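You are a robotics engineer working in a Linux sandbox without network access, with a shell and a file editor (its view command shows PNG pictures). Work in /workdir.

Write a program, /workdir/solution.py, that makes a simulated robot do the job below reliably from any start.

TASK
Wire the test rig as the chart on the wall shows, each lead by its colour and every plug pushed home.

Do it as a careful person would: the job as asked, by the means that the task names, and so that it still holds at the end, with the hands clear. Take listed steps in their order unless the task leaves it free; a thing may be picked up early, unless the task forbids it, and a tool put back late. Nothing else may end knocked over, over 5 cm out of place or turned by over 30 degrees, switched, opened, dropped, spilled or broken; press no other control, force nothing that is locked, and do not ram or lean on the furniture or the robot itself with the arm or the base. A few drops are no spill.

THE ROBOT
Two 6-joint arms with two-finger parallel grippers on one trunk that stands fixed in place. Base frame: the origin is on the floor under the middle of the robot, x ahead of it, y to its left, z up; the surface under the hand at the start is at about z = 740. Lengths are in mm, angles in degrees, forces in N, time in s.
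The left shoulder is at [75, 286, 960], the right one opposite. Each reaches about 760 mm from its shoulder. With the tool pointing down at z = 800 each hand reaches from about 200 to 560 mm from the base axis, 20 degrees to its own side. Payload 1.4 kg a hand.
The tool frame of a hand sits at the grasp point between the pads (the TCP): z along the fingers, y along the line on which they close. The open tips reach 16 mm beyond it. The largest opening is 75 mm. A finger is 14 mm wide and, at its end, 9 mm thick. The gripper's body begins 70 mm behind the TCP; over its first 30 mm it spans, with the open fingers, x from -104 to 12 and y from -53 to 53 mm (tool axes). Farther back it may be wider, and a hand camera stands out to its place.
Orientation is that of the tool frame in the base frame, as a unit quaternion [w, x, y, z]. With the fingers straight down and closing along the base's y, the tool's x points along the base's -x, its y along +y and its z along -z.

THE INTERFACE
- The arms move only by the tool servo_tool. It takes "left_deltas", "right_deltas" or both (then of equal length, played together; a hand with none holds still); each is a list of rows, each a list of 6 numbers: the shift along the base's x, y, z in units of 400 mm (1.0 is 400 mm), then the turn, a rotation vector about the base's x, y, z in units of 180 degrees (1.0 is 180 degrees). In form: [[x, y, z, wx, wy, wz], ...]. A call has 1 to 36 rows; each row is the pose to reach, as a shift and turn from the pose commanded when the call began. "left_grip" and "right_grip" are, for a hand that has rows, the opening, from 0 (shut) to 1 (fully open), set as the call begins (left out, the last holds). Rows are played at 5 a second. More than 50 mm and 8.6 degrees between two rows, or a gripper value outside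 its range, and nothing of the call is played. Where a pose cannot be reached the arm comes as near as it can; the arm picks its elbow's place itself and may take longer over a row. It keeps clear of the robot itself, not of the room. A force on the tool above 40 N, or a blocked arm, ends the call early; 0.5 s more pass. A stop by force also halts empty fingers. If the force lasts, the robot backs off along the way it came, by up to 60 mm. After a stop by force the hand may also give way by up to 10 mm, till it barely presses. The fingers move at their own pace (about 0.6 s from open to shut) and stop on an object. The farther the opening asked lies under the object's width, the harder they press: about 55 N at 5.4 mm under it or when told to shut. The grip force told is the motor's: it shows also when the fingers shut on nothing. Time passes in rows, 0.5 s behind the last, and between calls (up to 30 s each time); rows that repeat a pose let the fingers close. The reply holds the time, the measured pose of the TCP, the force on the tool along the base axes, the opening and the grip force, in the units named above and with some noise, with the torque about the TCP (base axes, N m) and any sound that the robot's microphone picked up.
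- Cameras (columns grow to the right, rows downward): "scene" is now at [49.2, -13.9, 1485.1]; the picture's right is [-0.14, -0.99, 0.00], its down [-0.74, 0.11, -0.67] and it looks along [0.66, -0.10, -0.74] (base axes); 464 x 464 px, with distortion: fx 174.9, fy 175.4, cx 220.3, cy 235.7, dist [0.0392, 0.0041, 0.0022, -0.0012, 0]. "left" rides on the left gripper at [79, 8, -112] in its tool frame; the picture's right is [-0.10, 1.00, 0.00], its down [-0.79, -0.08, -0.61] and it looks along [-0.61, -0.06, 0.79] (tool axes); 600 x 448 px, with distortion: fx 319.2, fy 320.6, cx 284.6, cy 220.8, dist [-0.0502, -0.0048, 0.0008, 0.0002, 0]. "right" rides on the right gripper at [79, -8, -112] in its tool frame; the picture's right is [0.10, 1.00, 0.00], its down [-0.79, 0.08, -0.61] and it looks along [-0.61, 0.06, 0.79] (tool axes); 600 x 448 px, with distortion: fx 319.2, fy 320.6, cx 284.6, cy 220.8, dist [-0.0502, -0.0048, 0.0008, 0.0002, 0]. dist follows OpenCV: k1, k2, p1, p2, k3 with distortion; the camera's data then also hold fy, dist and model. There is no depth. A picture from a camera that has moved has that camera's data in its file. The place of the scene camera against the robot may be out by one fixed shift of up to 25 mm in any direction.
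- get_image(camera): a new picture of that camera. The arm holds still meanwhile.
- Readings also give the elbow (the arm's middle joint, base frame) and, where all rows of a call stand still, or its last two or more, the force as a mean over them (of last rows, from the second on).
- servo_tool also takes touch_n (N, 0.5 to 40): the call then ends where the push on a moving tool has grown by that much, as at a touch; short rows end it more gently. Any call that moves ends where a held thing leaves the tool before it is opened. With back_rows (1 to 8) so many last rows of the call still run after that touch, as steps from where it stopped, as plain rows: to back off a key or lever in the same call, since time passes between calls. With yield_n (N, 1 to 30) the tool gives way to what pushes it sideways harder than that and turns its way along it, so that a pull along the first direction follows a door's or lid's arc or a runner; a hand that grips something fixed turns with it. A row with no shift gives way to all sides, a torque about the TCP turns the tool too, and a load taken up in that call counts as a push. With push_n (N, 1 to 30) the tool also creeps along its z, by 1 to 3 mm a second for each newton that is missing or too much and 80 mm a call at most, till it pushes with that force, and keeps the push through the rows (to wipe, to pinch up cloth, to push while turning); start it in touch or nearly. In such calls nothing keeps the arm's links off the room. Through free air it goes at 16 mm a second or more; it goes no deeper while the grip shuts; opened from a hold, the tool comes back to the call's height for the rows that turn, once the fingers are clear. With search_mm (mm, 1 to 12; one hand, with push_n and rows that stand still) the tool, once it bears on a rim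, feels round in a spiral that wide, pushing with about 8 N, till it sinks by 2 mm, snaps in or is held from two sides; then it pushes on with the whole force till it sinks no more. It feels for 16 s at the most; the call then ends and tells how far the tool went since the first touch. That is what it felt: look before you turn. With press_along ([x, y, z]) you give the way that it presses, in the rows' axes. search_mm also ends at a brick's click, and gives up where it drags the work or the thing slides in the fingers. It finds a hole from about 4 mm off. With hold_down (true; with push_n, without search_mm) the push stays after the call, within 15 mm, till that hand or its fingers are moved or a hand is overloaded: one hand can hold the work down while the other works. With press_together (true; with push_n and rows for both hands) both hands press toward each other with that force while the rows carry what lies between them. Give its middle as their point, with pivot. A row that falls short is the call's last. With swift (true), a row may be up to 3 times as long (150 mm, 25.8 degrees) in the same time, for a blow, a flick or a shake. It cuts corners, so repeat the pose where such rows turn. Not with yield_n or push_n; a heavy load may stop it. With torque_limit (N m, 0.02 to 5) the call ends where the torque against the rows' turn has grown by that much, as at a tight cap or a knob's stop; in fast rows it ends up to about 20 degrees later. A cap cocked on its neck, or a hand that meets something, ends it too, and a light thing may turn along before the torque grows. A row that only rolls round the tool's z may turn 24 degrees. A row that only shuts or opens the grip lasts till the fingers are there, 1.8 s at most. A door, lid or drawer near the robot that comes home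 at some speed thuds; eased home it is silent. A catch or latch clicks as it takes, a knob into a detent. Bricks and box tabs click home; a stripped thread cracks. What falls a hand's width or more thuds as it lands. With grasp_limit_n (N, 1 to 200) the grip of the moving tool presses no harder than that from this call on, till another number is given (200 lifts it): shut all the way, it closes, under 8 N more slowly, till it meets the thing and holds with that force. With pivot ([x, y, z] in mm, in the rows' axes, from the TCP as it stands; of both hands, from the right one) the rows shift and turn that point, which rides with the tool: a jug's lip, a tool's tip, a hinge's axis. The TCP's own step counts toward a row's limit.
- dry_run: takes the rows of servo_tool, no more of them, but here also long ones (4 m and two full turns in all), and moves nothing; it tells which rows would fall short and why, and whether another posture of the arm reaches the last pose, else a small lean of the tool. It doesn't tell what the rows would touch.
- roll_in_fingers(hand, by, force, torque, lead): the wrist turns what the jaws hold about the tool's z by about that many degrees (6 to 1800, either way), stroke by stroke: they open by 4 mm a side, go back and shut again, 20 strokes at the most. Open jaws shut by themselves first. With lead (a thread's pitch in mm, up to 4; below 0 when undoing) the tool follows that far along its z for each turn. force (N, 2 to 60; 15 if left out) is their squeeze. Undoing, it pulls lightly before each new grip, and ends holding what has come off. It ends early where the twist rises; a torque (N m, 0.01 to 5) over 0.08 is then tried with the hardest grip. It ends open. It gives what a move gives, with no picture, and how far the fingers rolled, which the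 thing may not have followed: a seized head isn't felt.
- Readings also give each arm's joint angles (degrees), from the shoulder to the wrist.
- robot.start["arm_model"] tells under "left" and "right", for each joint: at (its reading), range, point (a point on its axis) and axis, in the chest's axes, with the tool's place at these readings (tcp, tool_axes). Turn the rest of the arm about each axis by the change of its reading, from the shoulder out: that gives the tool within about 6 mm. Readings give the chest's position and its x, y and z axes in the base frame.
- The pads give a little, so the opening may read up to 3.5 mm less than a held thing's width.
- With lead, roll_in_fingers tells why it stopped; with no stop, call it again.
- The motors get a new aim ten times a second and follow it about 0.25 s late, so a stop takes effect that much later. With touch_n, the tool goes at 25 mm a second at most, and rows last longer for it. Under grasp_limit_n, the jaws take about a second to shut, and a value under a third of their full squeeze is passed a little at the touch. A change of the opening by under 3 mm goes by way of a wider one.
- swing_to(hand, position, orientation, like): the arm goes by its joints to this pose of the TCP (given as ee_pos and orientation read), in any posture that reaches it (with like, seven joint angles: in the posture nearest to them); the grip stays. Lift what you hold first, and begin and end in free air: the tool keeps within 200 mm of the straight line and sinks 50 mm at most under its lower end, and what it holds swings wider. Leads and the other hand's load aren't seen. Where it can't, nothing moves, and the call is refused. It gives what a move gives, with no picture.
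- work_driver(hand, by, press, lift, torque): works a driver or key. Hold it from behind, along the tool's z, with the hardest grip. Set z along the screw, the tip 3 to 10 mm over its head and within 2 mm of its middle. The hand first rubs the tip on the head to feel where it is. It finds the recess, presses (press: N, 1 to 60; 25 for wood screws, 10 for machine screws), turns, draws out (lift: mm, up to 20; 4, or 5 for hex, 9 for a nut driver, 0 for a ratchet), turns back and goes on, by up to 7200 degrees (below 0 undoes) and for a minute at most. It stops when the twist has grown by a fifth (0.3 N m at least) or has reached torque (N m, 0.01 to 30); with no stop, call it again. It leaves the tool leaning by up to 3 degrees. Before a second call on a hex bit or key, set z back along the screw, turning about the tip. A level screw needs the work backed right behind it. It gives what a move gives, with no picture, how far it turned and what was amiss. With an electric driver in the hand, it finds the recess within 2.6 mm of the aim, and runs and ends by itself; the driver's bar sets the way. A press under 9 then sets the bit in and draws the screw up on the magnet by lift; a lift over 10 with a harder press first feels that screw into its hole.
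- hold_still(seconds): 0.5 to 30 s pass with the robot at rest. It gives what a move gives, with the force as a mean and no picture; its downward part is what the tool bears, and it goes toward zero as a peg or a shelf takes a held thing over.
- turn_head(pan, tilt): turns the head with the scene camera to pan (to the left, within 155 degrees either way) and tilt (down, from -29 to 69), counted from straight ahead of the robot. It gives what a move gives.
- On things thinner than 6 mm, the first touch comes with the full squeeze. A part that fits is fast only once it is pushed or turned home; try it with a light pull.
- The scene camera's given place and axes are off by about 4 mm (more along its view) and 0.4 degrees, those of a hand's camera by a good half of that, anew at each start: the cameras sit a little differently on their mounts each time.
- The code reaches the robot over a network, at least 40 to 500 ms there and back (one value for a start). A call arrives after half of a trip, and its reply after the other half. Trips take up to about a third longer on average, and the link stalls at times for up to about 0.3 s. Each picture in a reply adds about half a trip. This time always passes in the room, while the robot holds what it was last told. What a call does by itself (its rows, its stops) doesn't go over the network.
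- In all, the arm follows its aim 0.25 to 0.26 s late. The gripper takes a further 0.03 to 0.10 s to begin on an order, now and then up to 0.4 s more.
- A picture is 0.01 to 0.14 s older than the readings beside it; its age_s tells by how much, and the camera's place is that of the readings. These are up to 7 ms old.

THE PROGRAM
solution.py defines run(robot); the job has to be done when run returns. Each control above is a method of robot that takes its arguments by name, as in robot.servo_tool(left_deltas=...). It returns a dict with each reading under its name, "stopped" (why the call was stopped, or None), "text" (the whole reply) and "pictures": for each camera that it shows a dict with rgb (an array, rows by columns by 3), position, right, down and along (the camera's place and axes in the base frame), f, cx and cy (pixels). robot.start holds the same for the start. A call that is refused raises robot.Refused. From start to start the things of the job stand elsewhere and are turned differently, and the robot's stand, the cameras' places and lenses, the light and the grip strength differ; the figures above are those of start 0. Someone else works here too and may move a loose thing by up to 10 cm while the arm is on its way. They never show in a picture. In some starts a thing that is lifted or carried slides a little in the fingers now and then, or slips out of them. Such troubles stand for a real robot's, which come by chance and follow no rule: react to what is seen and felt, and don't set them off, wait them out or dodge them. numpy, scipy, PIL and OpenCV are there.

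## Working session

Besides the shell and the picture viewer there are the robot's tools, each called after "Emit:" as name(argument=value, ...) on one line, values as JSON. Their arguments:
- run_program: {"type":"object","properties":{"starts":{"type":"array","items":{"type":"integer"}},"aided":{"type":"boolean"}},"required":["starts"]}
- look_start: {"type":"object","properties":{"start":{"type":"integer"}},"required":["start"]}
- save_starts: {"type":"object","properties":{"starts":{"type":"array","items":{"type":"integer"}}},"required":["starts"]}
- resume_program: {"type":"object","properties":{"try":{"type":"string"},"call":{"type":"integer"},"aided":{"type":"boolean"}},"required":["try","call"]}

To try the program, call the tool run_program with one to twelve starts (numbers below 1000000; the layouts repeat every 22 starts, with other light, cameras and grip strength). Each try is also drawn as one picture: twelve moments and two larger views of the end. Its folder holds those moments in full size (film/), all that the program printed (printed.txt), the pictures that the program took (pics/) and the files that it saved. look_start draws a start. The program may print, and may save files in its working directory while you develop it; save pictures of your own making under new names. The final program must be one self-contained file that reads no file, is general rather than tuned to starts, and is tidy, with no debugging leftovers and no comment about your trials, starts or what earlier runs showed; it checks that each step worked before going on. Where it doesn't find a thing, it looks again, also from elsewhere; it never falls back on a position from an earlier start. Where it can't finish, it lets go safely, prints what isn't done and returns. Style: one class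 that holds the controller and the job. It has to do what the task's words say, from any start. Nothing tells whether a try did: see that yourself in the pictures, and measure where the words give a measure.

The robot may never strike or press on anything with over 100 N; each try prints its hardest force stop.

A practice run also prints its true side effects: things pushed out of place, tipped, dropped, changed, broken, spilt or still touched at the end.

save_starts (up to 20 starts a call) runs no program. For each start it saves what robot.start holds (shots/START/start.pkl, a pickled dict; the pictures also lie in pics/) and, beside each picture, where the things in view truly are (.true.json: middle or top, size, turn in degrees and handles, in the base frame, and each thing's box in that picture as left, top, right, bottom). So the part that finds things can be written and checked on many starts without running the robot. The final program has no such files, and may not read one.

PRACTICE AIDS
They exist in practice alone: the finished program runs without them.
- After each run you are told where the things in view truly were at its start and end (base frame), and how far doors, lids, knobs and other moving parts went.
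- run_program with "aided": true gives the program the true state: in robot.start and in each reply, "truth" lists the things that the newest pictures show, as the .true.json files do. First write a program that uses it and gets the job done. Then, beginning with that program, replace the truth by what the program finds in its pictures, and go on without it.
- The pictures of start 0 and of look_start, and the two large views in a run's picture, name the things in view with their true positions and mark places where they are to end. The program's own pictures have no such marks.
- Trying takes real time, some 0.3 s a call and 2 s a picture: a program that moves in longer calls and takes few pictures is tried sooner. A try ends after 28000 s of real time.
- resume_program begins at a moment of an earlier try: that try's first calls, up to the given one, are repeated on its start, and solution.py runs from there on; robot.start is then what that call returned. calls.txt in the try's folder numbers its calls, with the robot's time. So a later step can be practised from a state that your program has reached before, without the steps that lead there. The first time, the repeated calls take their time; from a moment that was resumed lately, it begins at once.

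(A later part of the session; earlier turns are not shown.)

```bash
cd /workdir; cat part1.py
```

```text
"""Wire the test rig as its wall chart shows.

All planning is done in the rig's frame: the origin is the middle socket of
the hub, x points into the rig, y to the left and z up (mm and degrees).
The hand cameras measure the rig, the plugs and the fingers by fitting edge
models, and these fits keep a model of the arms' reading errors up to date.
"""
import itertools
from collections import Counter
from types import SimpleNamespace

import cv2
import numpy as np
from scipy.spatial.transform import Rotation

SIDE = {"left": 1, "right": -1}

# The rig, from left to right as on the chart: name, y and kind of each socket.
PORTS = [("POWER", 120.0, "barrel"), ("A", 80.0, "square"), ("B", 40.0, "square"),
         ("C", 0.0, "square"), ("D", -40.0, "square"), ("USB", -80.0, "usb"),
         ("SOUND", -120.0, "jack")]
DEVICES = [("BATTERY", 372.0, "barrel"), ("JOYSTICK", 290.3, "square"),
           ("SONAR", 208.5, "square"), ("SERVO", -208.5, "square"),
           ("CAMERA", -290.3, "usb"), ("SPEAKER", -372.0, "jack")]
HUB_FACE = (147.4, -33.4, 31.7)       # half width, lower edge, upper edge
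DEVICE_FACE = (34.4, -34.7, 32.1)
RIG_DEPTH = 69.8
RAIL_EDGE = (-6.0, 410.0, -38.0)      # the front edge of the plate under the boxes: x, half length, z
MAT_Z = -43.0
WALL_X = 85.0

# Plugs. A plug's frame sits in the middle of its body, with x toward the tip.
KINDS = {"square": SimpleNamespace(hole=(12.4, 8.9), tip=13.0, width=17.0, round=False),
         "usb": SimpleNamespace(hole=(12.8, 5.3), tip=9.0, width=17.0, round=False),
         "barrel": SimpleNamespace(hole=(6.1, 6.1), tip=10.0, width=13.0, round=True),
         "jack": SimpleNamespace(hole=(4.1, 4.1), tip=14.0, width=13.0, round=True)}
HALF_LENGTH = 13.0
HALF_HEIGHT = 6.5
SLEEVE = 10.0
REST_Z = MAT_Z + HALF_HEIGHT          # the middle of a lying plug
LEAD_REACH = 340.0                    # about as far as a loose plug lies from its mate
CAUGHT = 2.8                          # a tip that goes this deep has found its socket
HOME_GAP = 1.4                        # a plug that seems to stand out more is pushed once more
MOST_GAP = 2.3                        # and after that, it may seem to stand out this much
MOST_TRIES = 8                        # for each socket

# Colours as log(red / green) and log(blue / green), counted from the mat's.
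TINTS = {"red": (1.6, -0.07), "yellow": (0.45, -1.8), "green": (-0.55, -0.39),
         "blue": (-0.54, 1.04), "purple": (0.72, 1.15), "white": (0.18, 0.17)}

# The chart on the wall: its middle, and from there (y, z) its pins and the ends of its lines.
CHART = np.array([WALL_X, 0.0, 230.0])
CHART_PINS = np.array([(218.3, 120.2), (-218.3, 120.2), (-218.3, -120.2), (218.3, -120.2)])
CHART_PORTS = [(162.3 - 54.1 * i, 16.0) for i in range(len(PORTS))]
CHART_DEVICES = [(185.3 - 74.1 * i, -57.0) for i in range(len(DEVICES))]

# The outline of a finger in the tool frame, y counted from its inner face.
FINGER_BACK = [(6.0, 2.9, 13.2), (6.7, 7.6, -14.8), (7.5, 19.4, -44.8)]
FINGER_FRONT = [(-6.0, 0.0, 12.8), (-23.5, 0.7, -4.6), (-45.0, 2.6, -25.2)]
FINGER_END = [(6.0, 0.7, 14.7), (6.0, 1.8, 14.7)]
FINGERTIP = np.array([0.0, 0.0, 14.0])
FULL_OPENING = 75.0

# Cross-sections of a hand that is open for a plug: z, from x, to x, half width.
HAND_SHAPE = [(14, -6, 6, 17), (-12, -30, 7, 21), (-32, -51, 7, 28), (-52, -88, 8, 35),
              (-72, -100, 10, 37), (-92, -70, -14, 49), (-110, -70, -14, 49),
              (-112, -20, 98, 18), (-190, -35, 35, 35)]
HAND_BOX = list(itertools.product((-104, 12), (-53, 53), (-70, -100)))
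STAND = (158.0, 858.0)                # the robot's stand reaches to this x and z of the base frame
TRAVEL_Z = 60.0

# The arms: the joints that move and their stiffness (N m / rad). Then, in degrees: how far
# a command has to lead each to overcome its friction, half its play, and how far it droops
# unread for each metre of the lever on which the hand's weight acts.
JOINTS = [0, 1, 3, 4, 5, 6]
STIFFNESS = np.array([80.0, 80.0, 80.0, 10.0, 10.0, 10.0])
WRIST_YAW = 4
FRICTION = np.array([0.24, 0.65, 0.5, 0.25, 0.38, 0.25])
PLAY = np.array([0.15, 0.01, 0.01, 0.04, 0.05, 0.04])
DROOP = np.array([0.0, 1.2, 0.0, 3.0, 10.0, 1.0])
HAND_MIDDLE = np.array([-10.0, 0.0, -100.0])
FLEX = 0.05                           # the share of a joint's strain that its reading misses


class Trouble(Exception):
    """A step did not work out."""


def pose(shift=(0, 0, 0), turn=(0, 0, 0)):
    """The 4x4 pose with this position and rotation vector."""
    result = np.eye(4)
    result[:3, :3] = Rotation.from_rotvec(np.asarray(turn, float), degrees=True).as_matrix()
    result[:3, 3] = shift
    return result


def tool_pose(position, yaw=0.0, lean=0.0):
    """A hand that points down, leans its fingers ahead and is turned by yaw."""
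    return pose(position, (0, 0, yaw)) @ pose(turn=(0, 180 - lean, 0))


def difference(to, start):
    """The shift and rotation vector that lead from one pose to another."""
    turn = Rotation.from_matrix(to[:3, :3] @ start[:3, :3].T).as_rotvec(degrees=True)
    return np.r_[to[:3, 3] - start[:3, 3], turn]


def carry(frame, points):
    """Points given in a frame, expressed in that frame's parent."""
    return np.asarray(points, float) @ frame[:3, :3].T + frame[:3, 3]


def rigid(axes, position):
    """The pose nearest to these slightly noisy axes (columns)."""
    left, _, right = np.linalg.svd(axes)
    result = pose(position)
    result[:3, :3] = left @ right
    return result


def edge(start, end, count, bright=(0, 0, 0)):
    """Samples of a straight edge: point, step to the next, and the brighter side if known."""
    step = (np.asarray(end, float) - start) / count
    points = start + np.outer(np.arange(count) + 0.5, step)
    return np.hstack([points, np.tile(np.r_[step, bright], (count, 1))])


def ramp(value, low, high):
    """0 at low and beyond, 1 at high and beyond."""
    return np.clip((value - low) / (high - low), 0.0, 1.0)


def heading(frame):
    """The direction of a frame's x axis, seen from above."""
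    return np.degrees(np.arctan2(frame[1, 0], frame[0, 0]))


inverse = np.linalg.inv


class RigWiring:
    """The controller and the job."""

    def __init__(self, robot):
        self.robot = robot
        self.reply = robot.start
        # The robot's base in the rig's frame (x, y, z, yaw), then for each arm the
        # lasting and the passing part of its joints' reading errors.
        self.state = np.zeros(28)
        self.doubt = np.diag(np.r_[[25.0, 25.0, 6.0, 3.0],
                                   np.tile([1.5, 1.5, 1.5, 2.0, 2.0, 2.5] + [0.25] * 6, 2)] ** 2)
        self.arms = {hand: self.make_arm(hand, 4 + 12 * i) for i, hand in enumerate(SIDE)}
        self.rig_edges = self.make_rig_edges()
        self.hand_points = self.make_hand_points()
        self.busy = None          # the arm that is not parked
        self.leads = {}           # colour: its device and its port, as the chart shows
        self.loose = {}           # colour: its plugs as last seen on the mat
        self.plugged = {}         # socket: the colour of the plug in it
        self.seated = {}          # socket whose plug is home: the gap at which it no longer would be
        self.snapped = False      # whether a plug was heard to snap home
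        self.popped = False       # whether a plug was heard to come out
        self.failures = Counter()

    # ------------------------------------------------------------ kinematics

    def make_arm(self, hand, first):
        start = self.robot.start
        model = start["arm_model"][hand]
        chest = rigid(np.array(start["chest axes"], float).T, start["chest position"])
        axes = np.array(model["axis"], float)[JOINTS] @ chest[:3, :3].T
        at = np.array(model["at"], float)[JOINTS]
        arm = SimpleNamespace(
            hand=hand, at=at, q=at, link=at, aim=at, seen_at=at,
            limits=np.array(model["range"], float)[JOINTS].T,
            points=carry(chest, np.array(model["point"])[JOINTS]),
            axes=axes / np.linalg.norm(axes, axis=1, keepdims=True),
            tool=chest @ rigid(np.array(model["tool_axes"], float).T, model["tcp"]),
            lasting=slice(first, first + 6), passing=slice(first + 6, first + 12),
            leads=np.outer((-1, 1), FRICTION + PLAY), adrift=False, ready=False,
            opening=start[hand + "_grip_width"], held=None)
        arm.command = arm.tool
        arm.told_mount = inverse(self.read_tool(hand)) @ self.read_camera(start["pictures"][hand])
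        arm.mount = arm.told_mount
        return arm

    def read_tool(self, hand):
        w, x, y, z = self.reply[hand + "_orientation"]
        return rigid(Rotation.from_quat([x, y, z, w]).as_matrix(), self.reply[hand + "_ee_pos"])

    @staticmethod
    def read_camera(picture):
        axes = np.array([picture["right"], picture["down"], picture["along"]], float).T
        return rigid(axes, picture["position"])

    @staticmethod
    def forward(arm, q):
        """The tool's pose in the base frame, and its change per degree of each joint."""
        turns = Rotation.from_rotvec(arm.axes * (q - arm.at)[:, None], degrees=True).as_matrix()
        turn, shift, axes, points = np.eye(3), np.zeros(3), [], []
        for step, axis, point in zip(turns, arm.axes, arm.points):
            axes.append(turn @ axis)
            points.append(turn @ point + shift)
            shift = shift + turn @ (point - step @ point)
            turn = turn @ step
        tool = np.eye(4)
        tool[:3, :3], tool[:3, 3] = turn, shift
        tool = tool @ arm.tool
        sweep = np.radians(np.cross(axes, tool[:3, 3] - np.array(points)))
        return tool, np.vstack([sweep.T, np.transpose(axes)])

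    def solve(self, arm, goal, q, margin=0.0, mm_per_degree=3.0):
        """Joint angles near q for a pose in the base frame, and by how much they miss it."""
        weight = np.repeat([1.0, mm_per_degree], 3)
        low, high = arm.limits[0] + margin, arm.limits[1] - margin
        for _ in range(30):
            tool, jacobian = self.forward(arm, q)
            miss = difference(goal, tool) * weight
            if np.linalg.norm(miss) < 0.02:
                break
            jacobian = jacobian * weight[:, None]
            step = np.linalg.solve(jacobian.T @ jacobian + 0.02 * np.eye(6), jacobian.T @ miss)
            q = np.clip(q + step * min(1.0, 20.0 / np.abs(step).max()), low, high)
        return q, np.linalg.norm(miss)

    def base(self):
        return pose(self.state[:3], (0, 0, self.state[3]))

    def offset(self, arm, q):
        """How far the joints truly are from their readings in this posture."""
        tool, jacobian = self.forward(arm, q)
        lever = np.degrees(jacobian[2]) + np.cross(jacobian[3:].T, tool[:3, :3] @ HAND_MIDDLE)[:, 2]
        return self.state[arm.lasting] + self.state[arm.passing] - DROOP * lever / 1000

    def angles(self, arm):
        """Where the joints truly are."""
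        return arm.link + self.offset(arm, arm.q) - FLEX * (arm.aim - arm.q)

    def tool(self, arm):
        """Where the tool truly is, in the rig's frame."""
        return self.base() @ self.forward(arm, self.angles(arm))[0]

    def posture(self, arm, goal, margin=4.0):
        """The joint readings at which the tool is truly at the goal; None if out of reach."""
        goal = inverse(self.base()) @ goal
        dx, dy = goal[:2, 3] - arm.points[0, :2]
        bearing = np.degrees(np.arctan2(dy, dx))
        yaw = np.degrees(np.arctan2(-goal[0, 1], goal[1, 1]))
        twist = (yaw - bearing + 180) % 360 - 180
        guess = np.array([bearing * arm.axes[0, 2], 30, 100, 30, 90,
                          np.clip(twist, -110, 110) * SIDE[arm.hand]])
        q, miss = self.solve(arm, goal, guess, margin)
        return q - self.offset(arm, q) if miss < 0.5 else None

    def sensitivity(self, arm):
        """How the tool's true pose depends on the state."""
        base = self.base()
        tool, jacobian = self.forward(arm, self.angles(arm))
        result = np.zeros((6, len(self.state)))
        result[:3, :3] = np.eye(3)
        result[:3, 3] = np.radians(np.cross([0, 0, 1], base[:3, :3] @ tool[:3, 3]))
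        result[5, 3] = 1.0
        jacobian = np.kron(np.eye(2), base[:3, :3]) @ jacobian
        result[:, arm.lasting] = result[:, arm.passing] = jacobian
        return result

    def age_errors(self, arm):
        """The passing errors fade as the arm moves on from where they were measured."""
        keep = np.ones(len(self.state))
        keep[arm.passing] = 0.9 * np.exp(-np.linalg.norm(arm.q - arm.seen_at) / 60.0)
        self.state *= keep
        self.doubt = self.doubt * np.outer(keep, keep) + np.diag(0.25 ** 2 * (1 - keep ** 2))
        arm.seen_at = arm.q

    def learn(self, sensitivity, change, doubt_after):
        """Take a measured correction of some function of the state into the state."""
        before = sensitivity @ self.doubt @ sensitivity.T
        gain = self.doubt @ sensitivity.T @ inverse(before)
        self.state += gain @ change
        self.doubt -= gain @ (before - doubt_after) @ gain.T
        self.doubt = (self.doubt + self.doubt.T) / 2

    # ---------------------------------------------------------------- motion

    def play(self, arm, aims, opening=None):
        """Command a series of joint angles, one row each."""
        if arm.adrift:
            self.regain(arm)
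        poses, last = [], arm.aim
        for aim in aims:
            span = difference(self.forward(arm, aim)[0], self.forward(arm, last)[0])
            count = int(max(np.linalg.norm(span[:3]) / 44, np.linalg.norm(span[3:]) / 7.5)) + 1
            poses += [self.forward(arm, last + (aim - last) * (i + 1) / count)[0]
                      for i in range(count)]
            last = aim
        for first in range(0, len(poses), 36):
            part = poses[first:first + 36]
            rows = [(difference(p, arm.command) / np.repeat([400.0, 180.0], 3)).tolist()
                    for p in part]
            call = {arm.hand + "_deltas": rows}
            if opening is not None and first == 0:
                call[arm.hand + "_grip"] = opening / FULL_OPENING
            self.take_reply(arm, self.robot.servo_tool(**call))
            arm.command, arm.aim = part[-1], last
            stopped = self.reply["stopped"] or ("out of reach" in self.reply["text"] and "out of reach")
            if stopped:
                self.regain(arm)
                raise Trouble("the arm was stopped: %s" % stopped)

    def take_reply(self, arm, reply):
        self.reply = reply
        self.listen(reply)
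        arm.opening = reply[arm.hand + "_grip_width"]
        angles = np.array(reply[arm.hand + "_joint angles"], float)[JOINTS]
        self.follow_motors(arm, self.read_tool(arm.hand), angles)

    def listen(self, reply):
        heard = str(reply.get("heard", ""))
        self.snapped |= "snap" in heard
        self.popped |= "pop" in heard
        if heard not in ("", "None", "[]"): self.note("  heard", heard)  # dev
< truncated lines 321-663 >
...yaw in np.arange(-15, 15.1, 1.5):
            turn = pose(turn=(0, 0, yaw))
            flat = self.sample(layers.astype(np.float32), self.pixels(view, carry(turn, grid)))
            _, score, _, at = cv2.minMaxLoc(cv2.matchTemplate(flat, template, cv2.TM_CCORR))
            if score > best[0]:
                best = (score, turn @ pose(grid[at[::-1]] - grid[corner]))
        return best[0] / template[template > 0].sum(), best[1]

    def find_rig_from_head(self):
        """Place the robot roughly in the rig's frame."""
        for pan, tilt in ((0, 55), (-10, 45), (12, 50)):
            self.robot.turn_head(pan=pan, tilt=tilt)
            picture = self.robot.get_image(camera="scene")["pictures"]["scene"]
            score, rig = self.match_rig(self.make_view(picture, self.base() @ self.read_camera(picture)))
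            if score > 0.3:
                self.state[:4] = difference(inverse(rig) @ self.base(), np.eye(4))[[0, 1, 2, 5]]
                return
        raise Trouble("the rig was not found")

    def spot_sockets(self, view):
        """The hub's sockets as a row of dark spots: their places in the rig and their pixels."""
        grey = view.soft.mean(2)
        dark = 1 - grey / cv2.morphologyEx(grey, cv2.MORPH_CLOSE, np.ones((21, 21), np.uint8))
        _, labels, sizes, spots = cv2.connectedComponentsWithStats(((dark > 0.25) * view.free).astype(np.uint8))
        depth = np.bincount(labels.ravel(), dark.ravel()) / sizes[:, 4]
        solid = sizes[:, 4] / (sizes[:, 2] * sizes[:, 3])
        at = self.on_plane(view, spots, 0, 0.0)[:, 1:]
        keep = (solid > 0.5) & (sizes[:, 4] > 3) & (sizes[:, 4] < 400) & (np.abs(at) < (220, 90)).all(1)
        spots, at, worth = spots[keep], at[keep], (depth * solid)[keep]
        ys = np.array([y for _, y, _ in PORTS])
        best = (0.0, [], [])
        for a, d in itertools.permutations(at, 2):
            if 96 < a[0] - d[0] < 144 and abs(a[1] - d[1]) < 30:
                row = d + np.outer((ys - ys[4]) / (ys[1] - ys[4]), a - d)
                gaps = np.linalg.norm(row[:, None] - at, axis=2)
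                hit, nearest = gaps.min(1) < 2.5 + np.abs(ys - 20) / 40, gaps.argmin(1)
                if hit.sum() >= 6 and worth[nearest[hit]].sum() > best[0]:
                    best = (worth[nearest[hit]].sum(), np.outer(ys[hit], (0, 1, 0)), spots[nearest[hit]])
        return best[1:]

    def find_rig_from_hand(self, arm, view):
        """A wide search for the rig in a hand's picture, for an arm whose errors are unknown."""
        sockets, spots = self.spot_sockets(view)
        if len(spots) == 0:
            return False
        before = self.state.copy()
        for _ in range(4):
            tool, sensitivity = self.tool(arm), self.sensitivity(arm)

            def sockets_at(change):
                moved = pose(tool[:3, 3] + change[:3], change[3:]) @ pose(-tool[:3, 3]) @ tool
                return self.project(view, carry(inverse(moved @ arm.mount), sockets)).ravel()

            now = sockets_at(np.zeros(6))
            jacobian = np.transpose([sockets_at(0.1 * step) - now for step in np.eye(6)]) * 10 @ sensitivity
            miss = spots.ravel() - now + jacobian @ (self.state - before)
            spread = jacobian @ self.doubt @ jacobian.T + 0.25 * np.eye(len(now))
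            self.state = before + self.doubt @ jacobian.T @ np.linalg.solve(spread, miss)
        view.camera = self.tool(arm) @ arm.mount
        if self.track_rig(arm, view, (3, 5, 6, 4, 3, 2, 2)):
            return True
        self.state = before
        return False

    def track_rig(self, arm, view, reaches=(6, 4, 2, 2), socket=None, sideways=False):
        """Measure the rig in a hand's picture and correct the model of the arm by it.

        A socket that is in plain view anchors the fit. Seen sideways, the boxes'
        rounded upper edges mislead, so the rail's edge stands in for them.
        """
        clear = SimpleNamespace(**vars(view))
        clear.free = view.free.copy()
        plugs = [(self.home(taken), taken[2]) for taken in self.plugged]
        if arm.held:
            plugs.append((self.tool(arm) @ arm.held.place, arm.held.kind))
        for place, kind in plugs:
            self.fill(clear.free, self.pixels(view, carry(place, self.plug_bounds(kind))), 0)
        edges = self.rig_edges[(self.rig_edges[:, 0] < 30) | (view.camera[2, 3] > 100)]
        if sideways:
            x, y, z = RAIL_EDGE
            edges = np.vstack([edges[edges[:, 2] < 30], edge((x, -y, z), (x, y, z), 200, (1, 0, 0))])
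        start = np.zeros(6)
        if socket:
            start[1:3] = self.spot_hole(clear, socket)
            edges = np.vstack([edges] + [self.hole_edges(socket)] * 3)
        place, sensitivity = inverse(view.camera), self.sensitivity(arm)
        fit = self.fit(clear, place, lambda _: edges, place @ pose(self.tool(arm)[:3, 3]),
                       sensitivity @ self.doubt @ sensitivity.T, reaches, start=start)
        view.rig, view.start = fit, start  # dev
        if fit.matched < 100 or fit.share < 0.45:
            return False
        self.learn(sensitivity, -fit.change, fit.doubt)
        view.camera = self.tool(arm) @ arm.mount
        return True

    def spot_hole(self, view, socket):
        """How far (y, z) from its expected place the dark hole of a socket is seen."""
        edges = self.hole_edges(socket)
        shifts = np.array(list(itertools.product([0.0], *[np.arange(-5, 5.1, 0.25)] * 2)))
        sides = [self.pixels(view, shifts[:, None] + edges[:, :3] + out * edges[:, 6:]) for out in (-0.5, 0.4)]
        inside, outside = (self.sample(view.soft, side).mean(2) for side in sides)
        free = self.sample(view.free, sides[0]) * self.sample(view.free, sides[1])
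        score = (np.clip(outside - inside, -0.15, 0.15) * free).mean(1)
        return shifts[np.argmax(score - 0.0008 * (shifts ** 2).sum(1)), 1:]

    def calibrate_mount(self, arm, view):
        """Find how the camera sits on its hand, from the outline of the open fingers."""
        edges = []
        for sign in (1, -1):
            for line, outward, count in ((FINGER_BACK, (0, sign, 0), 12), (FINGER_END, (0, 0, 1), 4),
                                         (FINGER_FRONT, (0, -sign, 0), 8)):
                line = (np.array(line) + (0, arm.opening / 2, 0)) * (1, sign, 1)
                edges += [edge(a, b, count, outward) for a, b in zip(line, line[1:])]
        view.free[:] = 1
        fit = self.fit(view, inverse(arm.told_mount), lambda _: np.vstack(edges), np.eye(4),
                       np.diag(np.repeat([3.0, 0.25], 3) ** 2), (14, 10, 6, 3, 2), 0.5)
        if fit.share > 0.7:
            arm.mount = inverse(fit.place)
        return fit.share > 0.7

    # ----------------------------------------------------- finding the plugs

    @staticmethod
    def home(socket, gap=0.0):
        """The pose of a plug in this socket, or drawn out of it by gap."""
        return pose((-HALF_LENGTH - gap, socket[1], 0))

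    @staticmethod
    def section(kind, grow=0.0):
        """The corners (y, z) of the cross-section of a plug's body."""
        if KINDS[kind].round:
            angles = np.radians(np.arange(0, 360, 15))
            return (HALF_HEIGHT + grow) * np.c_[np.cos(angles), np.sin(angles)]
        half = np.array([KINDS[kind].width / 2, HALF_HEIGHT]) + grow - 0.4
        return half * [(1, -1), (1, 1), (-1, 1), (-1, -1)]

    def plug_body(self, kind, grow=0.0):
        return np.array([(sign * (HALF_LENGTH + grow), y, z)
                         for sign in (1, -1) for y, z in self.section(kind, grow)])

    @staticmethod
    def plug_sleeve(grow=0.0):
        angles = np.radians(np.arange(0, 360, 30))
        return np.array([(x, (r + grow) * np.cos(a), (r + grow) * np.sin(a)) for a in angles
                         for x, r in ((-HALF_LENGTH, 4.0), (-HALF_LENGTH - SLEEVE - grow, 2.6))])

    def plug_bounds(self, kind):
        return np.vstack([self.plug_body(kind, 1.5), self.plug_sleeve(1.5)])

    def plug_edges(self, view, kind, place):
        """The edges of a plug's body that a camera sees when the plug has this pose."""
        eye, corners, length = inverse(place)[:3, 3], self.section(kind), HALF_LENGTH - 0.25
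        following = np.roll(corners, -1, 0)
        outward = (following - corners)[:, ::-1] * (1, -1)
        facing = ((eye[1:] - corners) * outward).sum(1) > 4 * np.linalg.norm(outward, axis=1)
        smooth, edges = KINDS[kind].round, []
        for i, (a, b) in enumerate(zip(corners, following)):
            if (facing[i] != facing[i - 1]) or (facing[i] and not smooth):
                edges.append(edge((1 - length, *a), (length - 1, *a), 8))
            inset = 0.0 if smooth else 0.08 * (b - a)
            for x in (length, -length):
                if facing[i] or eye[0] / x > 1:
                    edges.append(edge((x, *(a + inset)), (x, *(b - inset)), 1 if smooth else 8))
        edges = np.vstack(edges or [np.zeros((0, 9))])
        if eye[0] > 0:
            return edges
        sleeve = cv2.convexHull(self.project(view, carry(place, self.plug_sleeve(0.7))).astype(np.float32))
        pixels = self.project(view, carry(place, edges[:, :3])).tolist()
        return edges[[cv2.pointPolygonTest(sleeve, pixel, False) < 0 for pixel in pixels]]

    def match_plug(self, view, likeness, kind, places, slack):
        """Which of these poses (camera's frame), shifted across the view, fits a colour's patch."""
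        best = (-1.0, None)
        padded = cv2.copyMakeBorder(likeness.astype(np.float32), *[300] * 4, cv2.BORDER_CONSTANT)
        for place in places:
            scale = view.lens[0, 0] / place[2, 3]
            tail = [(x - HALF_LENGTH - SLEEVE, y, z) for x, y, z in itertools.product((0, -5), (-2, 2), (-2, 2))]
            tip = list(itertools.product((HALF_LENGTH, HALF_LENGTH + 9), (-6, 6), (-3, 3)))
            shapes = [self.project(view, carry(place, points)) + 300 for points in (
                self.plug_body(kind), self.plug_sleeve(), tail, self.plug_body(kind, 4.0),
                self.plug_sleeve(4.0), tip)]
            low = np.vstack(shapes).min(0).astype(int)
            size = np.vstack(shapes).max(0).astype(int) - low + 2
            masks = [np.zeros(size[::-1], np.float32) for _ in shapes]
            for mask, shape in zip(masks, shapes):
                self.fill(mask, shape - low)
            body, sleeve, tail, around, around_sleeve, tip = masks
            inside = np.maximum.reduce([body, sleeve, tail])
            outside = np.maximum(around, around_sleeve) * (1 - inside) * (1 - tip)
            stem = inside - body
            template = (body / body.sum() * 0.8 + stem / max(stem.sum(), 1) * 0.2 - outside / outside.sum())
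            room = int(slack * scale) + 1
            (left, top), (right, bottom) = low - room, low + size + room
            if min(left, top) < 0 or right > padded.shape[1] or bottom > padded.shape[0]:
                continue
            scores = cv2.matchTemplate(padded[top:bottom, left:right], template, cv2.TM_CCORR)
            _, score, _, at = cv2.minMaxLoc(scores)
            if score > best[0]:
                best = (score, pose(np.r_[(np.array(at) - room) / scale, 0]) @ place)
        return best

    def lying_plug(self, view, likeness, kind, point, yaws, spread):
        """The plug on the mat with one of these yaws, about spread from this point, if any."""
        places = [inverse(view.camera) @ pose(point, (0, 0, yaw)) for yaw in yaws]
        score, place = self.match_plug(view, likeness, kind, places, 6.0 + spread)
        if score < 0.5:
            return None
        place, eye, doubt = view.camera @ place, view.camera[:3, 3], np.array([spread, spread, 2.0])
        ray = (place[:3, 3] - eye) / doubt
        place[:3, 3] = eye + ray * doubt * ((point - eye) / doubt @ ray) / (ray @ ray)
        plug = self.trace_plug(view, kind, place, np.diag(np.r_[doubt, 1.0, 1.0, 6.0] ** 2), (4, 3, 2, 2))
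        plug.score = score + 0.3 * plug.share
        return plug

    def trace_plug(self, view, kind, place, doubt, reaches):
        """Refine the pose of a lying plug by its edges."""
        place = inverse(view.camera) @ place
        fit = self.fit(view, place, lambda p: self.plug_edges(view, kind, p), place, doubt, reaches)
        place = view.camera @ fit.place
        return SimpleNamespace(place=pose(place[:3, 3], (0, 0, heading(place))),
                               doubt=fit.doubt, share=fit.share)

    def follow_plug(self, view, colour, kind, plug):
        """Measure a lying plug again from nearer by. None if it is no longer there."""
        doubt = plug.doubt + np.diag(np.array([0.7, 0.7, 0.7, 0.5, 0.5, 1.0]) ** 2)
        tries = [self.trace_plug(view, kind, plug.place @ pose(shift), doubt, (5, 4, 3, 2, 2))
                 for shift in ((0, 0, 0), (0, 2, 0), (0, -2, 0), (0, 0, 2), (0, 0, -2))]
        best = max(tries, key=lambda found: found.share - 0.05 * np.linalg.norm(
            found.place[:3, 3] - plug.place[:3, 3]))
        return best if best.share > 0.4 and self.cover(view, colour, kind, best.place) > 0.3 else None

    def cover(self, view, colour, kind, place):
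        """How much of what is in view of a plug's body with this pose has this colour."""
        body = np.zeros_like(view.free)
        self.fill(body, self.pixels(view, carry(place, self.plug_body(kind, -0.7))))
        body = (body * view.free) > 0
        return self.likeness(view, colour)[body].mean() if body.sum() > 20 else 0.0

    def spot_plugs(self, view, colour, kind):
        """The plugs of one colour that lie on the mat in this picture, best first."""
        likeness = self.likeness(view, colour)
        for socket in self.plugged:
            self.fill(likeness, self.pixels(view, carry(self.home(socket), self.plug_bounds(socket[2]))), 0)
        thick = cv2.distanceTransform((likeness > 0.5).astype(np.uint8), cv2.DIST_L2, 5)
        rows, columns = np.nonzero((thick > 2) & (thick >= cv2.dilate(thick, np.ones((9, 9), np.uint8))))
        if len(rows) == 0:
            return []
        points = self.on_plane(view, np.c_[columns, rows], 2, REST_Z)
        radius = thick[rows, columns] * carry(inverse(view.camera), points)[:, 2] / view.lens[0, 0]
        on_mat = (points[:, 0] < -14) & (points[:, 0] > -480) & (np.abs(points[:, 1]) < 530)
        found, tried = [], []
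        for i in np.argsort(-radius):
            if not (on_mat[i] and 4.0 < radius[i] < 14) or len(tried) > 5 \
                    or any(np.linalg.norm(points[i] - other) < 12 for other in tried):
                continue
            tried.append(points[i])
            plug = self.lying_plug(view, likeness, kind, points[i], range(0, 360, 12), 5.0)
            if plug and all(np.linalg.norm(plug.place[:3, 3] - other.place[:3, 3]) > 12 for other in found):
                found.append(plug)
        return sorted(found, key=lambda plug: -plug.score)
```

```bash
cd /workdir; sed -n 318,665p part1.py
```

```text
        self.snapped |= "snap" in heard
        self.popped |= "pop" in heard
        if heard not in ("", "None", "[]"): self.note("  heard", heard)  # dev

    def follow_motors(self, arm, tool, near):
        """Take the joint angles from a reading of the tool. The links trail them by the play."""
        arm.q = self.solve(arm, tool, near)[0]
        arm.link = np.clip(arm.link, arm.q - PLAY, arm.q + PLAY)

    def regain(self, arm):
        """After a stop neither arm's commanded pose is known, so command one to where it stands."""
        for other in self.arms.values():
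            other.adrift = other is not arm
        arm.command, arm.aim = self.read_tool(arm.hand), arm.q
        x, y, z, w = Rotation.from_matrix(arm.command[:3, :3]).as_quat().tolist()
        try:
            self.take_reply(arm, self.robot.swing_to(
                hand=arm.hand, position=arm.command[:3, 3].tolist(), orientation=[w, x, y, z],
                like=list(self.reply[arm.hand + "_joint angles"])))
        except self.robot.Refused as refusal:
            print("The arm's command could not be reset:", refusal)

    def path(self, arm, start, end, speed):
        """Joint angles that ease the tool between two postures, straight but for keeping off the wall."""
        first, last = self.forward(arm, start)[0], self.forward(arm, end)[0]
        span = difference(last, first)
        seconds = max(np.linalg.norm(span[:3]) / speed, np.abs(end - start).max() / (speed / 5))
        count = int(5 * seconds) + 2
        result, detour = [], np.zeros(6)
        for t in np.arange(1, count) / count:
            share = t * t * (3 - 2 * t)
            q = start + (end - start) * share
            goal = self.forward(arm, q)[0]
            goal[:3, 3] = first[:3, 3] + span[:3] * share
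            fronts = [carry(self.base() @ tool, HAND_BOX)[:, 0].max() for tool in (first, goal, last)]
            allowed = max(fronts[0] * (1 - share) + fronts[2] * share, WALL_X - 35)
            goal[0, 3] -= max(fronts[1] - allowed, 0.0)
            detour = self.solve(arm, goal, q + detour, 2.0, 0.5)[0] - q
            result.append(q + detour)
        return result + [end]

    def lead_along(self, arm, postures, speed):
        """Commands for going through these postures, leading each joint by its friction and play."""
        aims, start, lead = [], arm.link, arm.aim - arm.link
        for end in postures:
            lead = np.select([end < start - 0.08, end > start + 0.08], arm.leads, np.clip(lead, *arm.leads))
            aims += [q + lead for q in self.path(arm, start, end, speed)]
            start = end
        return aims

    def go(self, arm, *goals, speed=150.0, opening=None):
        """Move the tool through free air along these poses, and learn how much lead each joint needs."""
        postures = [self.posture(arm, goal) for goal in goals]
        if any(q is None for q in postures):
            raise Trouble("a pose is out of reach")
        aims = self.lead_along(arm, postures, speed)
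        arm.link = ([arm.link] + postures)[-2]
        used = np.outer((-1, 1), postures[-1] - arm.link) > 1.0
        self.play(arm, aims + aims[-1:] * 2, opening)
        usual = np.outer((-1, 1), FRICTION + PLAY)
        arm.leads += used * (0.25 * np.clip(postures[-1] - arm.link, -0.4, 0.4) + 0.08 * (usual - arm.leads))

    def levers(self, arm, point):
        """How far (mm) a point of the tool moves in the rig's frame for a degree of each joint."""
        base = self.base()
        tool, jacobian = self.forward(arm, self.angles(arm))
        sweep, axes = base[:3, :3] @ jacobian[:3], base[:3, :3] @ jacobian[3:]
        return sweep + np.radians(np.cross(axes.T, point - carry(base, tool[:3, 3]))).T

    def press(self, arm, goal, point, speed, forces):
        """Move to a pose while pushing toward the rig at a point, by straining the soft joints.

        The push (N) goes from the first force to the second before the move,
        holds during it, and then goes through the other forces, one row each.
        """
        q = self.solve(arm, inverse(self.base()) @ goal, self.angles(arm))[0]
        aims = self.lead_along(arm, [q - self.offset(arm, q)], speed)
        per_newton = (1 + FLEX) * np.degrees(np.degrees(self.levers(arm, point)[0]) / 1000 / STIFFNESS)
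        rows = [(aims[0], force) for force in np.linspace(*forces[:2], 4)[1:]]
        rows += [(aim, forces[1]) for aim in aims] + [(aims[-1], force) for force in forces[2:]]
        self.play(arm, [aim + force * per_newton for aim, force in rows])

    def grip(self, arm, opening, rows=5):
        self.play(arm, [arm.aim] * rows, opening)

    @staticmethod
    def make_hand_points():
        rings = [np.array([(x, y, z) for x in np.linspace(low, high, 5) for y in (-half, 0, half)])
                 for z, low, high, half in HAND_SHAPE]
        between = [a + (b - a) * share for a, b in zip(rings, rings[1:6]) for share in (1 / 3, 2 / 3)]
        return np.vstack(rings + between)

    def has_room(self, arm, goal, margin=4.0):
        """Whether the arm reaches a pose with its hand clear of the rig and the robot's stand."""
        x, y, z = carry(goal, self.hand_points).T
        hits = (np.abs(y) < 425) & (((x > -14) & (z < -30)) | ((x > -3) & (z < 36)) | ((x > 8) & (z < 85)))
        hits |= max(x.max(), carry(goal, HAND_BOX)[:, 0].max()) > WALL_X - 13
        for socket in self.plugged:
            hits |= (x > -42) & (np.abs(y - socket[1]) < 12) & (np.abs(z) < 12)
        q = None if hits.any() else self.posture(arm, goal, margin)
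        if q is None:
            return False
        x, _, z = carry(self.forward(arm, q)[0], self.hand_points).T
        return not np.any((x < STAND[0]) & (z < STAND[1]))

    def raised(self, arm, place):
        """A pose above this one from which the hand can move about freely, as a list of one or none."""
        above = place.copy()
        above[0, 3], above[2, 3] = min(place[0, 3], -55.0), max(place[2, 3], TRAVEL_Z)
        useful = np.linalg.norm(above - place) > 10 and self.posture(arm, above) is not None
        return [above] if useful else []

    def travel(self, arm, goal, opening=None):
        """Move to a pose by way of the free space above the mat."""
        if self.busy and self.busy is not arm:
            self.park(self.busy)
        self.busy = arm
        self.go(arm, *self.raised(arm, self.tool(arm)), *self.raised(arm, goal), goal,
                speed=200.0, opening=opening)

    def park(self, arm):
        """Put an arm aside, high and clear of the mat."""
        aside = self.base() @ tool_pose((250, 480 * SIDE[arm.hand], 1000))
        if np.linalg.norm(aside[:3, 3] - self.tool(arm)[:3, 3]) > 30:
            self.go(arm, *self.raised(arm, self.tool(arm)), aside, speed=250.0)
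        self.busy = None

    # -------------------------------------------------------------- pictures

    def look(self, arm):
        """A new picture from a hand, with all that is needed to measure in it."""
        reply = self.robot.get_image(camera=arm.hand)
        self.listen(reply)
        picture = reply["pictures"][arm.hand]
        self.follow_motors(arm, self.read_camera(picture) @ inverse(arm.told_mount), arm.q)
        self.age_errors(arm)
        view = self.make_view(picture, self.tool(arm) @ arm.mount)
        view.free = self.clear_of_gripper(view, arm)
        return view

    @staticmethod
    def make_view(picture, camera):
        rgb = picture["rgb"].astype(np.float32)
        lens = np.array([[picture["f"], 0, picture["cx"]],
                         [0, picture.get("fy", picture["f"]), picture["cy"]], [0, 0, 1.0]])
        return SimpleNamespace(
            rgb=rgb, soft=np.sqrt(rgb + 4) / 4, twins=[], camera=camera, lens=lens, tint=None, others=None,
            dist=np.array(picture.get("dist", np.zeros(5)), float),
            free=np.ones(rgb.shape[:2], np.uint8))

    @staticmethod
    def project(view, points):
        """Pixels of points given in the camera's frame."""
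        depth = np.maximum(points[..., 2], 1e-3)
        x, y = (np.clip(points[..., i] / depth, -3, 3) for i in (0, 1))
        k1, k2, p1, p2 = view.dist[:4]
        r2 = np.minimum(x * x + y * y, 3.0)
        scale = 1 + k1 * r2 + k2 * r2 * r2
        bent = np.stack([x * scale + 2 * p1 * x * y + p2 * (r2 + 2 * x * x),
                         y * scale + 2 * p2 * x * y + p1 * (r2 + 2 * y * y)], -1)
        return bent * np.diag(view.lens)[:2] + view.lens[:2, 2]

    def pixels(self, view, points):
        """Pixels of points given in the rig's frame."""
        return self.project(view, carry(inverse(view.camera), points))

    @staticmethod
    def on_plane(view, pixels, axis, level):
        """Where the rays of these pixels meet a plane across one of the rig's axes."""
        flat = cv2.undistortPoints(np.asarray(pixels, float).reshape(-1, 1, 2), view.lens, view.dist)
        rays = np.c_[flat[:, 0], np.ones(len(flat))] @ view.camera[:3, :3].T
        reach = (level - view.camera[axis, 3]) / rays[:, axis]
        return view.camera[:3, 3] + rays * np.where(reach > 0, reach, 1e5)[:, None]

    @staticmethod
    def sample(image, pixels, how=cv2.INTER_LINEAR):
        return cv2.remap(image, pixels.astype(np.float32), None, how)

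    @staticmethod
    def fill(mask, pixels, value=1):
        hull = cv2.convexHull(np.round(pixels * 8).astype(np.int32))
        cv2.fillConvexPoly(mask, hull, value, shift=3)

    def clear_of_gripper(self, view, arm):
        parts = [list(itertools.product((-100, 12), (-41, 41), (-100, -70)))]
        end = [(6, 0, 14.7), (6, 2.7, 14.7), (-6, 0, 14), (-6, 2.7, 14)]
        middle = [(6.7, 1.2, -14.8), (6.7, 7.6, -14.8), (-33, 1.4, -14.8), (-33, 7.6, -14.8)]
        root = [(8, 3, -70), (8, 23, -70), (8, 22, -51), (-90, 5, -50), (-90, 22, -50), (-90, 22, -70)]
        for sign in (1, -1):
            parts += [(np.array(part) + (0, arm.opening / 2, 0)) * (1, sign, 1)
                      for part in (end + middle, middle + root)]
        free = np.ones_like(view.free)
        for part in parts:
            self.fill(free, self.project(view, carry(inverse(arm.mount), part)), 0)
        return cv2.erode(free, np.ones((3, 3), np.uint8))

    def find_edges(self, view, place, edges, reach):
        """Search the picture across each model edge.

        Gives for each sample the length in view that it stands for, and the
        pixel, normal and strength of what was found. If the view has twins, only
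        edges count that are at the same pixels in all of them.
        """
        at = self.project(view, carry(place, edges[:, :3]))
        along = self.project(view, carry(place, edges[:, :3] + 0.1 * edges[:, 3:6])) - at
        length = 10 * np.linalg.norm(along, axis=1) + 1e-9
        along *= 10 / length[:, None]
        normal = along[:, ::-1] * (1, -1)
        bright = self.project(view, carry(place, edges[:, :3] + 0.1 * edges[:, 6:9])) - at
        sign = np.sign((bright * normal).sum(1))[:, None]
        steps = np.arange(-reach - 1.0, reach + 1.01, 0.5)
        grid = (at[:, None, None] + normal[:, None, None] * steps[:, None, None]
                + along[:, None, None] * np.array([-1.0, 0.0, 1.0])[:, None]).reshape(len(at), -1, 2)
        profile = np.array([self.sample(soft, grid, cv2.INTER_CUBIC).reshape(len(at), -1, 3, 3).mean(2)
                            for soft in [view.soft] + view.twins])
        slope = profile[:, :, 2:] - profile[:, :, :-2]
        slope = np.where(sign == 0, np.sqrt((slope ** 2).mean(3)), slope.mean(3) * sign).min(0)
        free = self.sample(view.free, grid, cv2.INTER_NEAREST).reshape(len(at), -1, 3).all(2)
        slope *= free[:, 2:] & free[:, :-2]
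        steps = steps[1:-1]
        best = 1 + np.argmax((slope * np.exp(-0.5 * (steps / reach) ** 2))[:, 1:-1], 1)
        before, peak, after = (slope[np.arange(len(at)), best + i] for i in (-1, 0, 1))
        shift = steps[best] + 0.25 * np.clip(
            (before - after) / np.minimum(before - 2 * peak + after, -1e-6), -2, 2)
        middle = free.shape[1] // 2
        visible = free[:, middle - 3:middle + 4].all(1)
        strength = np.minimum(peak / 0.12, 1.0) * (peak > 0.035) * (peak > np.maximum(before, after) - 0.01)
        return length * visible, at + normal * shift[:, None], normal, strength

    def fit(self, view, place, outline, pivot, doubt, reaches, noise=1.0, start=np.zeros(6)):
        """Fit a model's pose in the camera's frame to the edges in the picture.

        outline(pose) gives the model's edges. The pose may shift and turn about
        the frame pivot, as far as the covariance doubt allows. The result tells
        the length (pixels) of the edges that match, and their share of all.
        """
        prior, inner = inverse(doubt), inverse(pivot) @ place
        change, known, matched, total = start, prior, 0.0, 0.0
        place = pivot @ pose(change[:3], change[3:]) @ inner
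        for reach in reaches:
            edges = outline(place)
            found = (edges[:, :3], *self.find_edges(view, place, edges, reach))
            points, length, pixels, normal, strength = (part[found[1] > 0] for part in found)
            length = np.minimum(length, 5.0)
            for _ in range(4):
                seen = carry(place, points)
                miss = ((pixels - self.project(view, seen)) * normal).sum(1)
                pull = np.c_[normal, -(normal * seen[:, :2]).sum(1) / seen[:, 2]]
                pull = pull * view.lens[0, 0] / seen[:, 2:] @ pivot[:3, :3]
                lever = carry(inverse(pivot), seen) - change[:3]
                jacobian = np.c_[pull, np.radians(np.cross(lever, pull))]
                weight = strength * ramp(length, -1, 3) / (1 + (miss / (reach / 4)) ** 2) / noise ** 2
                known = prior + jacobian.T @ (jacobian * weight[:, None])
                change = change + np.linalg.solve(known, jacobian.T @ (weight * miss) - prior @ change)
                place = pivot @ pose(change[:3], change[3:]) @ inner
            matched, total = length[(np.abs(miss) < 0.9) & (strength > 0)].sum(), length.sum()
        return SimpleNamespace(place=place, change=change, doubt=inverse(known),
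                               matched=matched, share=matched / max(total, 1.0))

    @staticmethod
    def ratios(rgb):
        """Each pixel's two colour ratios and its brightness, as logarithms."""
        red, green, blue = np.moveaxis(np.log(rgb + 6), -1, 0)
        return np.stack([red - green, blue - green, (red + green + blue) / 3], -1)

    @staticmethod
    def hue(tint, colour):
        """How much these tints look like a strong colour, from 0 to 1."""
        wanted = np.array(TINTS[colour], np.float32)
        part = tint[..., :2] @ wanted / (wanted @ wanted)
        stray = np.linalg.norm(tint[..., :2] - part[..., None] * wanted, axis=-1) / np.linalg.norm(wanted)
        return ramp(part, 0.25, 0.5) * ramp(stray / np.maximum(part, 0.2), 0.5, 0.3)

    def tints(self, view):
        """The picture's colour ratios and brightness, counted from the mat's."""
        if view.tint is None:
            tint = self.ratios(view.rgb)
            grid = np.stack(np.meshgrid(np.arange(-330, -20, 4.0), np.arange(-470, 470, 4.0), MAT_Z), -1)
            pixels = self.pixels(view, grid[:, :, 0])
            mat = self.sample(tint, pixels)[self.sample(view.free, pixels, cv2.INTER_NEAREST) > 0]
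            if len(mat) < 50:
                raise Trouble("the mat is not in view")
            view.tint = tint - np.median(mat, 0)
        return view.tint

    def likeness(self, view, colour):
        """How much each pixel looks like this colour, from 0 to 1."""
        if colour != "white":
            return self.hue(self.tints(view), colour) * view.free
        tint = cv2.GaussianBlur(self.tints(view), (0, 0), 0.8)
        mat = ((np.linalg.norm(tint[..., :2], axis=2) < 0.15) & (tint[..., :2].sum(2) < 0.14)) * view.free
        mat = mat.astype(np.float32)
        near = cv2.GaussianBlur(tint * mat[..., None], (0, 0), 14)
        tint = tint - near / (cv2.GaussianBlur(mat, (0, 0), 14)[..., None] + 1e-3)
        grey = ramp(np.linalg.norm(tint[..., :2] - np.float32(TINTS[colour]), axis=2), 0.3, 0.18)
        if view.camera[2, 3] < 130:       # in the hand's shadow, brightness tells nothing
            return grey * ramp(tint[..., :2].sum(2), 0.08, 0.18) * view.free
        return (grey * ramp(tint[..., :2].sum(2) + 0.3 * tint[..., 2], 0.12, 0.26)
                * ramp(tint[..., 2], -0.45, -0.15) * view.free)

    # ------------------------------------------------------- finding the rig

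    @staticmethod
    def hole_edges(socket):
        _, y, kind = socket
        w, h = np.array(KINDS[kind].hole) / 2
        if KINDS[kind].round:
            angles = np.radians(np.arange(0, 360, 30))
            return np.array([(0, y + w * c, w * s, 0, -s * w / 2, c * w / 2, 0, c, s)
                             for c, s in zip(np.cos(angles), np.sin(angles))])
        edges = []
        for sign in (1, -1):
            edges.append(edge((0, y - w + 1, sign * h), (0, y + w - 1, sign * h), 5, (0, 0, sign)))
            edges.append(edge((0, y + sign * w, 1 - h), (0, y + sign * w, h - 1), 4, (0, sign, 0)))
        return np.vstack(edges)

    def make_rig_edges(self):
        edges = [self.hole_edges(socket) for socket in PORTS + DEVICES]
        for y, (w, low, high) in [(0.0, HUB_FACE)] + [(y, DEVICE_FACE) for _, y, _ in DEVICES]:
            count = int(w / 4)
            edges.append(edge((0, y - w + 4, high), (0, y + w - 4, high), count, (0, 0, 1)))
            edges.append(edge((0, y - w + 4, low), (0, y + w - 4, low), count, (0, 0, -1 if y else 1)))
            for sign in (1, -1):
                edges.append(edge((1, y + sign * w, low + 4), (1, y + sign * w, high - 4), 6))
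        w, _, high = HUB_FACE
        edges.append(edge((RIG_DEPTH, 5 - w, high + 1), (RIG_DEPTH, w - 5, high + 1), 30, (-1, 0, 0)))
        return np.vstack(edges)

    def match_rig(self, view):
        """Match the colours of the boxes' tops. Gives the score and where the rig seems to be."""
        tint = self.tints(view)
        white = ramp(tint[..., 2], 0.1, 0.5) * ramp(np.linalg.norm(tint[..., :2] - 0.18, axis=2), 0.3, 0.15)
        dark = ramp(tint[..., 2], -0.15, -0.5)
        layers = np.dstack([white, self.likeness(view, "blue"), self.likeness(view, "red"), dark])
        x, y = np.meshgrid(np.arange(-240, 320, 3.0), np.arange(-750, 750, 3.0))
        grid, row = np.dstack([x, y, np.full_like(x, HUB_FACE[2])]), (x > -12) & (x < RIG_DEPTH)
        boxes = {name: row & (np.abs(y - at) < DEVICE_FACE[0]) for name, at, _ in DEVICES}
        rest = boxes["BATTERY"] | boxes["JOYSTICK"] | boxes["CAMERA"] | boxes["SPEAKER"]
        parts = (row & (np.abs(y) < HUB_FACE[0]), boxes["SONAR"], boxes["SERVO"], rest)
        near = [cv2.dilate(part.astype(np.uint8), np.ones((11, 11), np.uint8)) for part in parts]
        template = np.dstack([2.0 * part - around for part, around in zip(parts, near)]) * (1, 2, 2, 0.4)
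        rows, columns = np.nonzero(np.any(template, axis=2))
        corner = rows.min(), columns.min()
        template = template[corner[0]:rows.max() + 1, corner[1]:columns.max() + 1].astype(np.float32)
        best = (-np.inf, None)
        for yaw in np.arange(-15, 15.1, 1.5):
            turn = pose(turn=(0, 0, yaw))
            flat = self.sample(layers.astype(np.float32), self.pixels(view, carry(turn, grid)))
```

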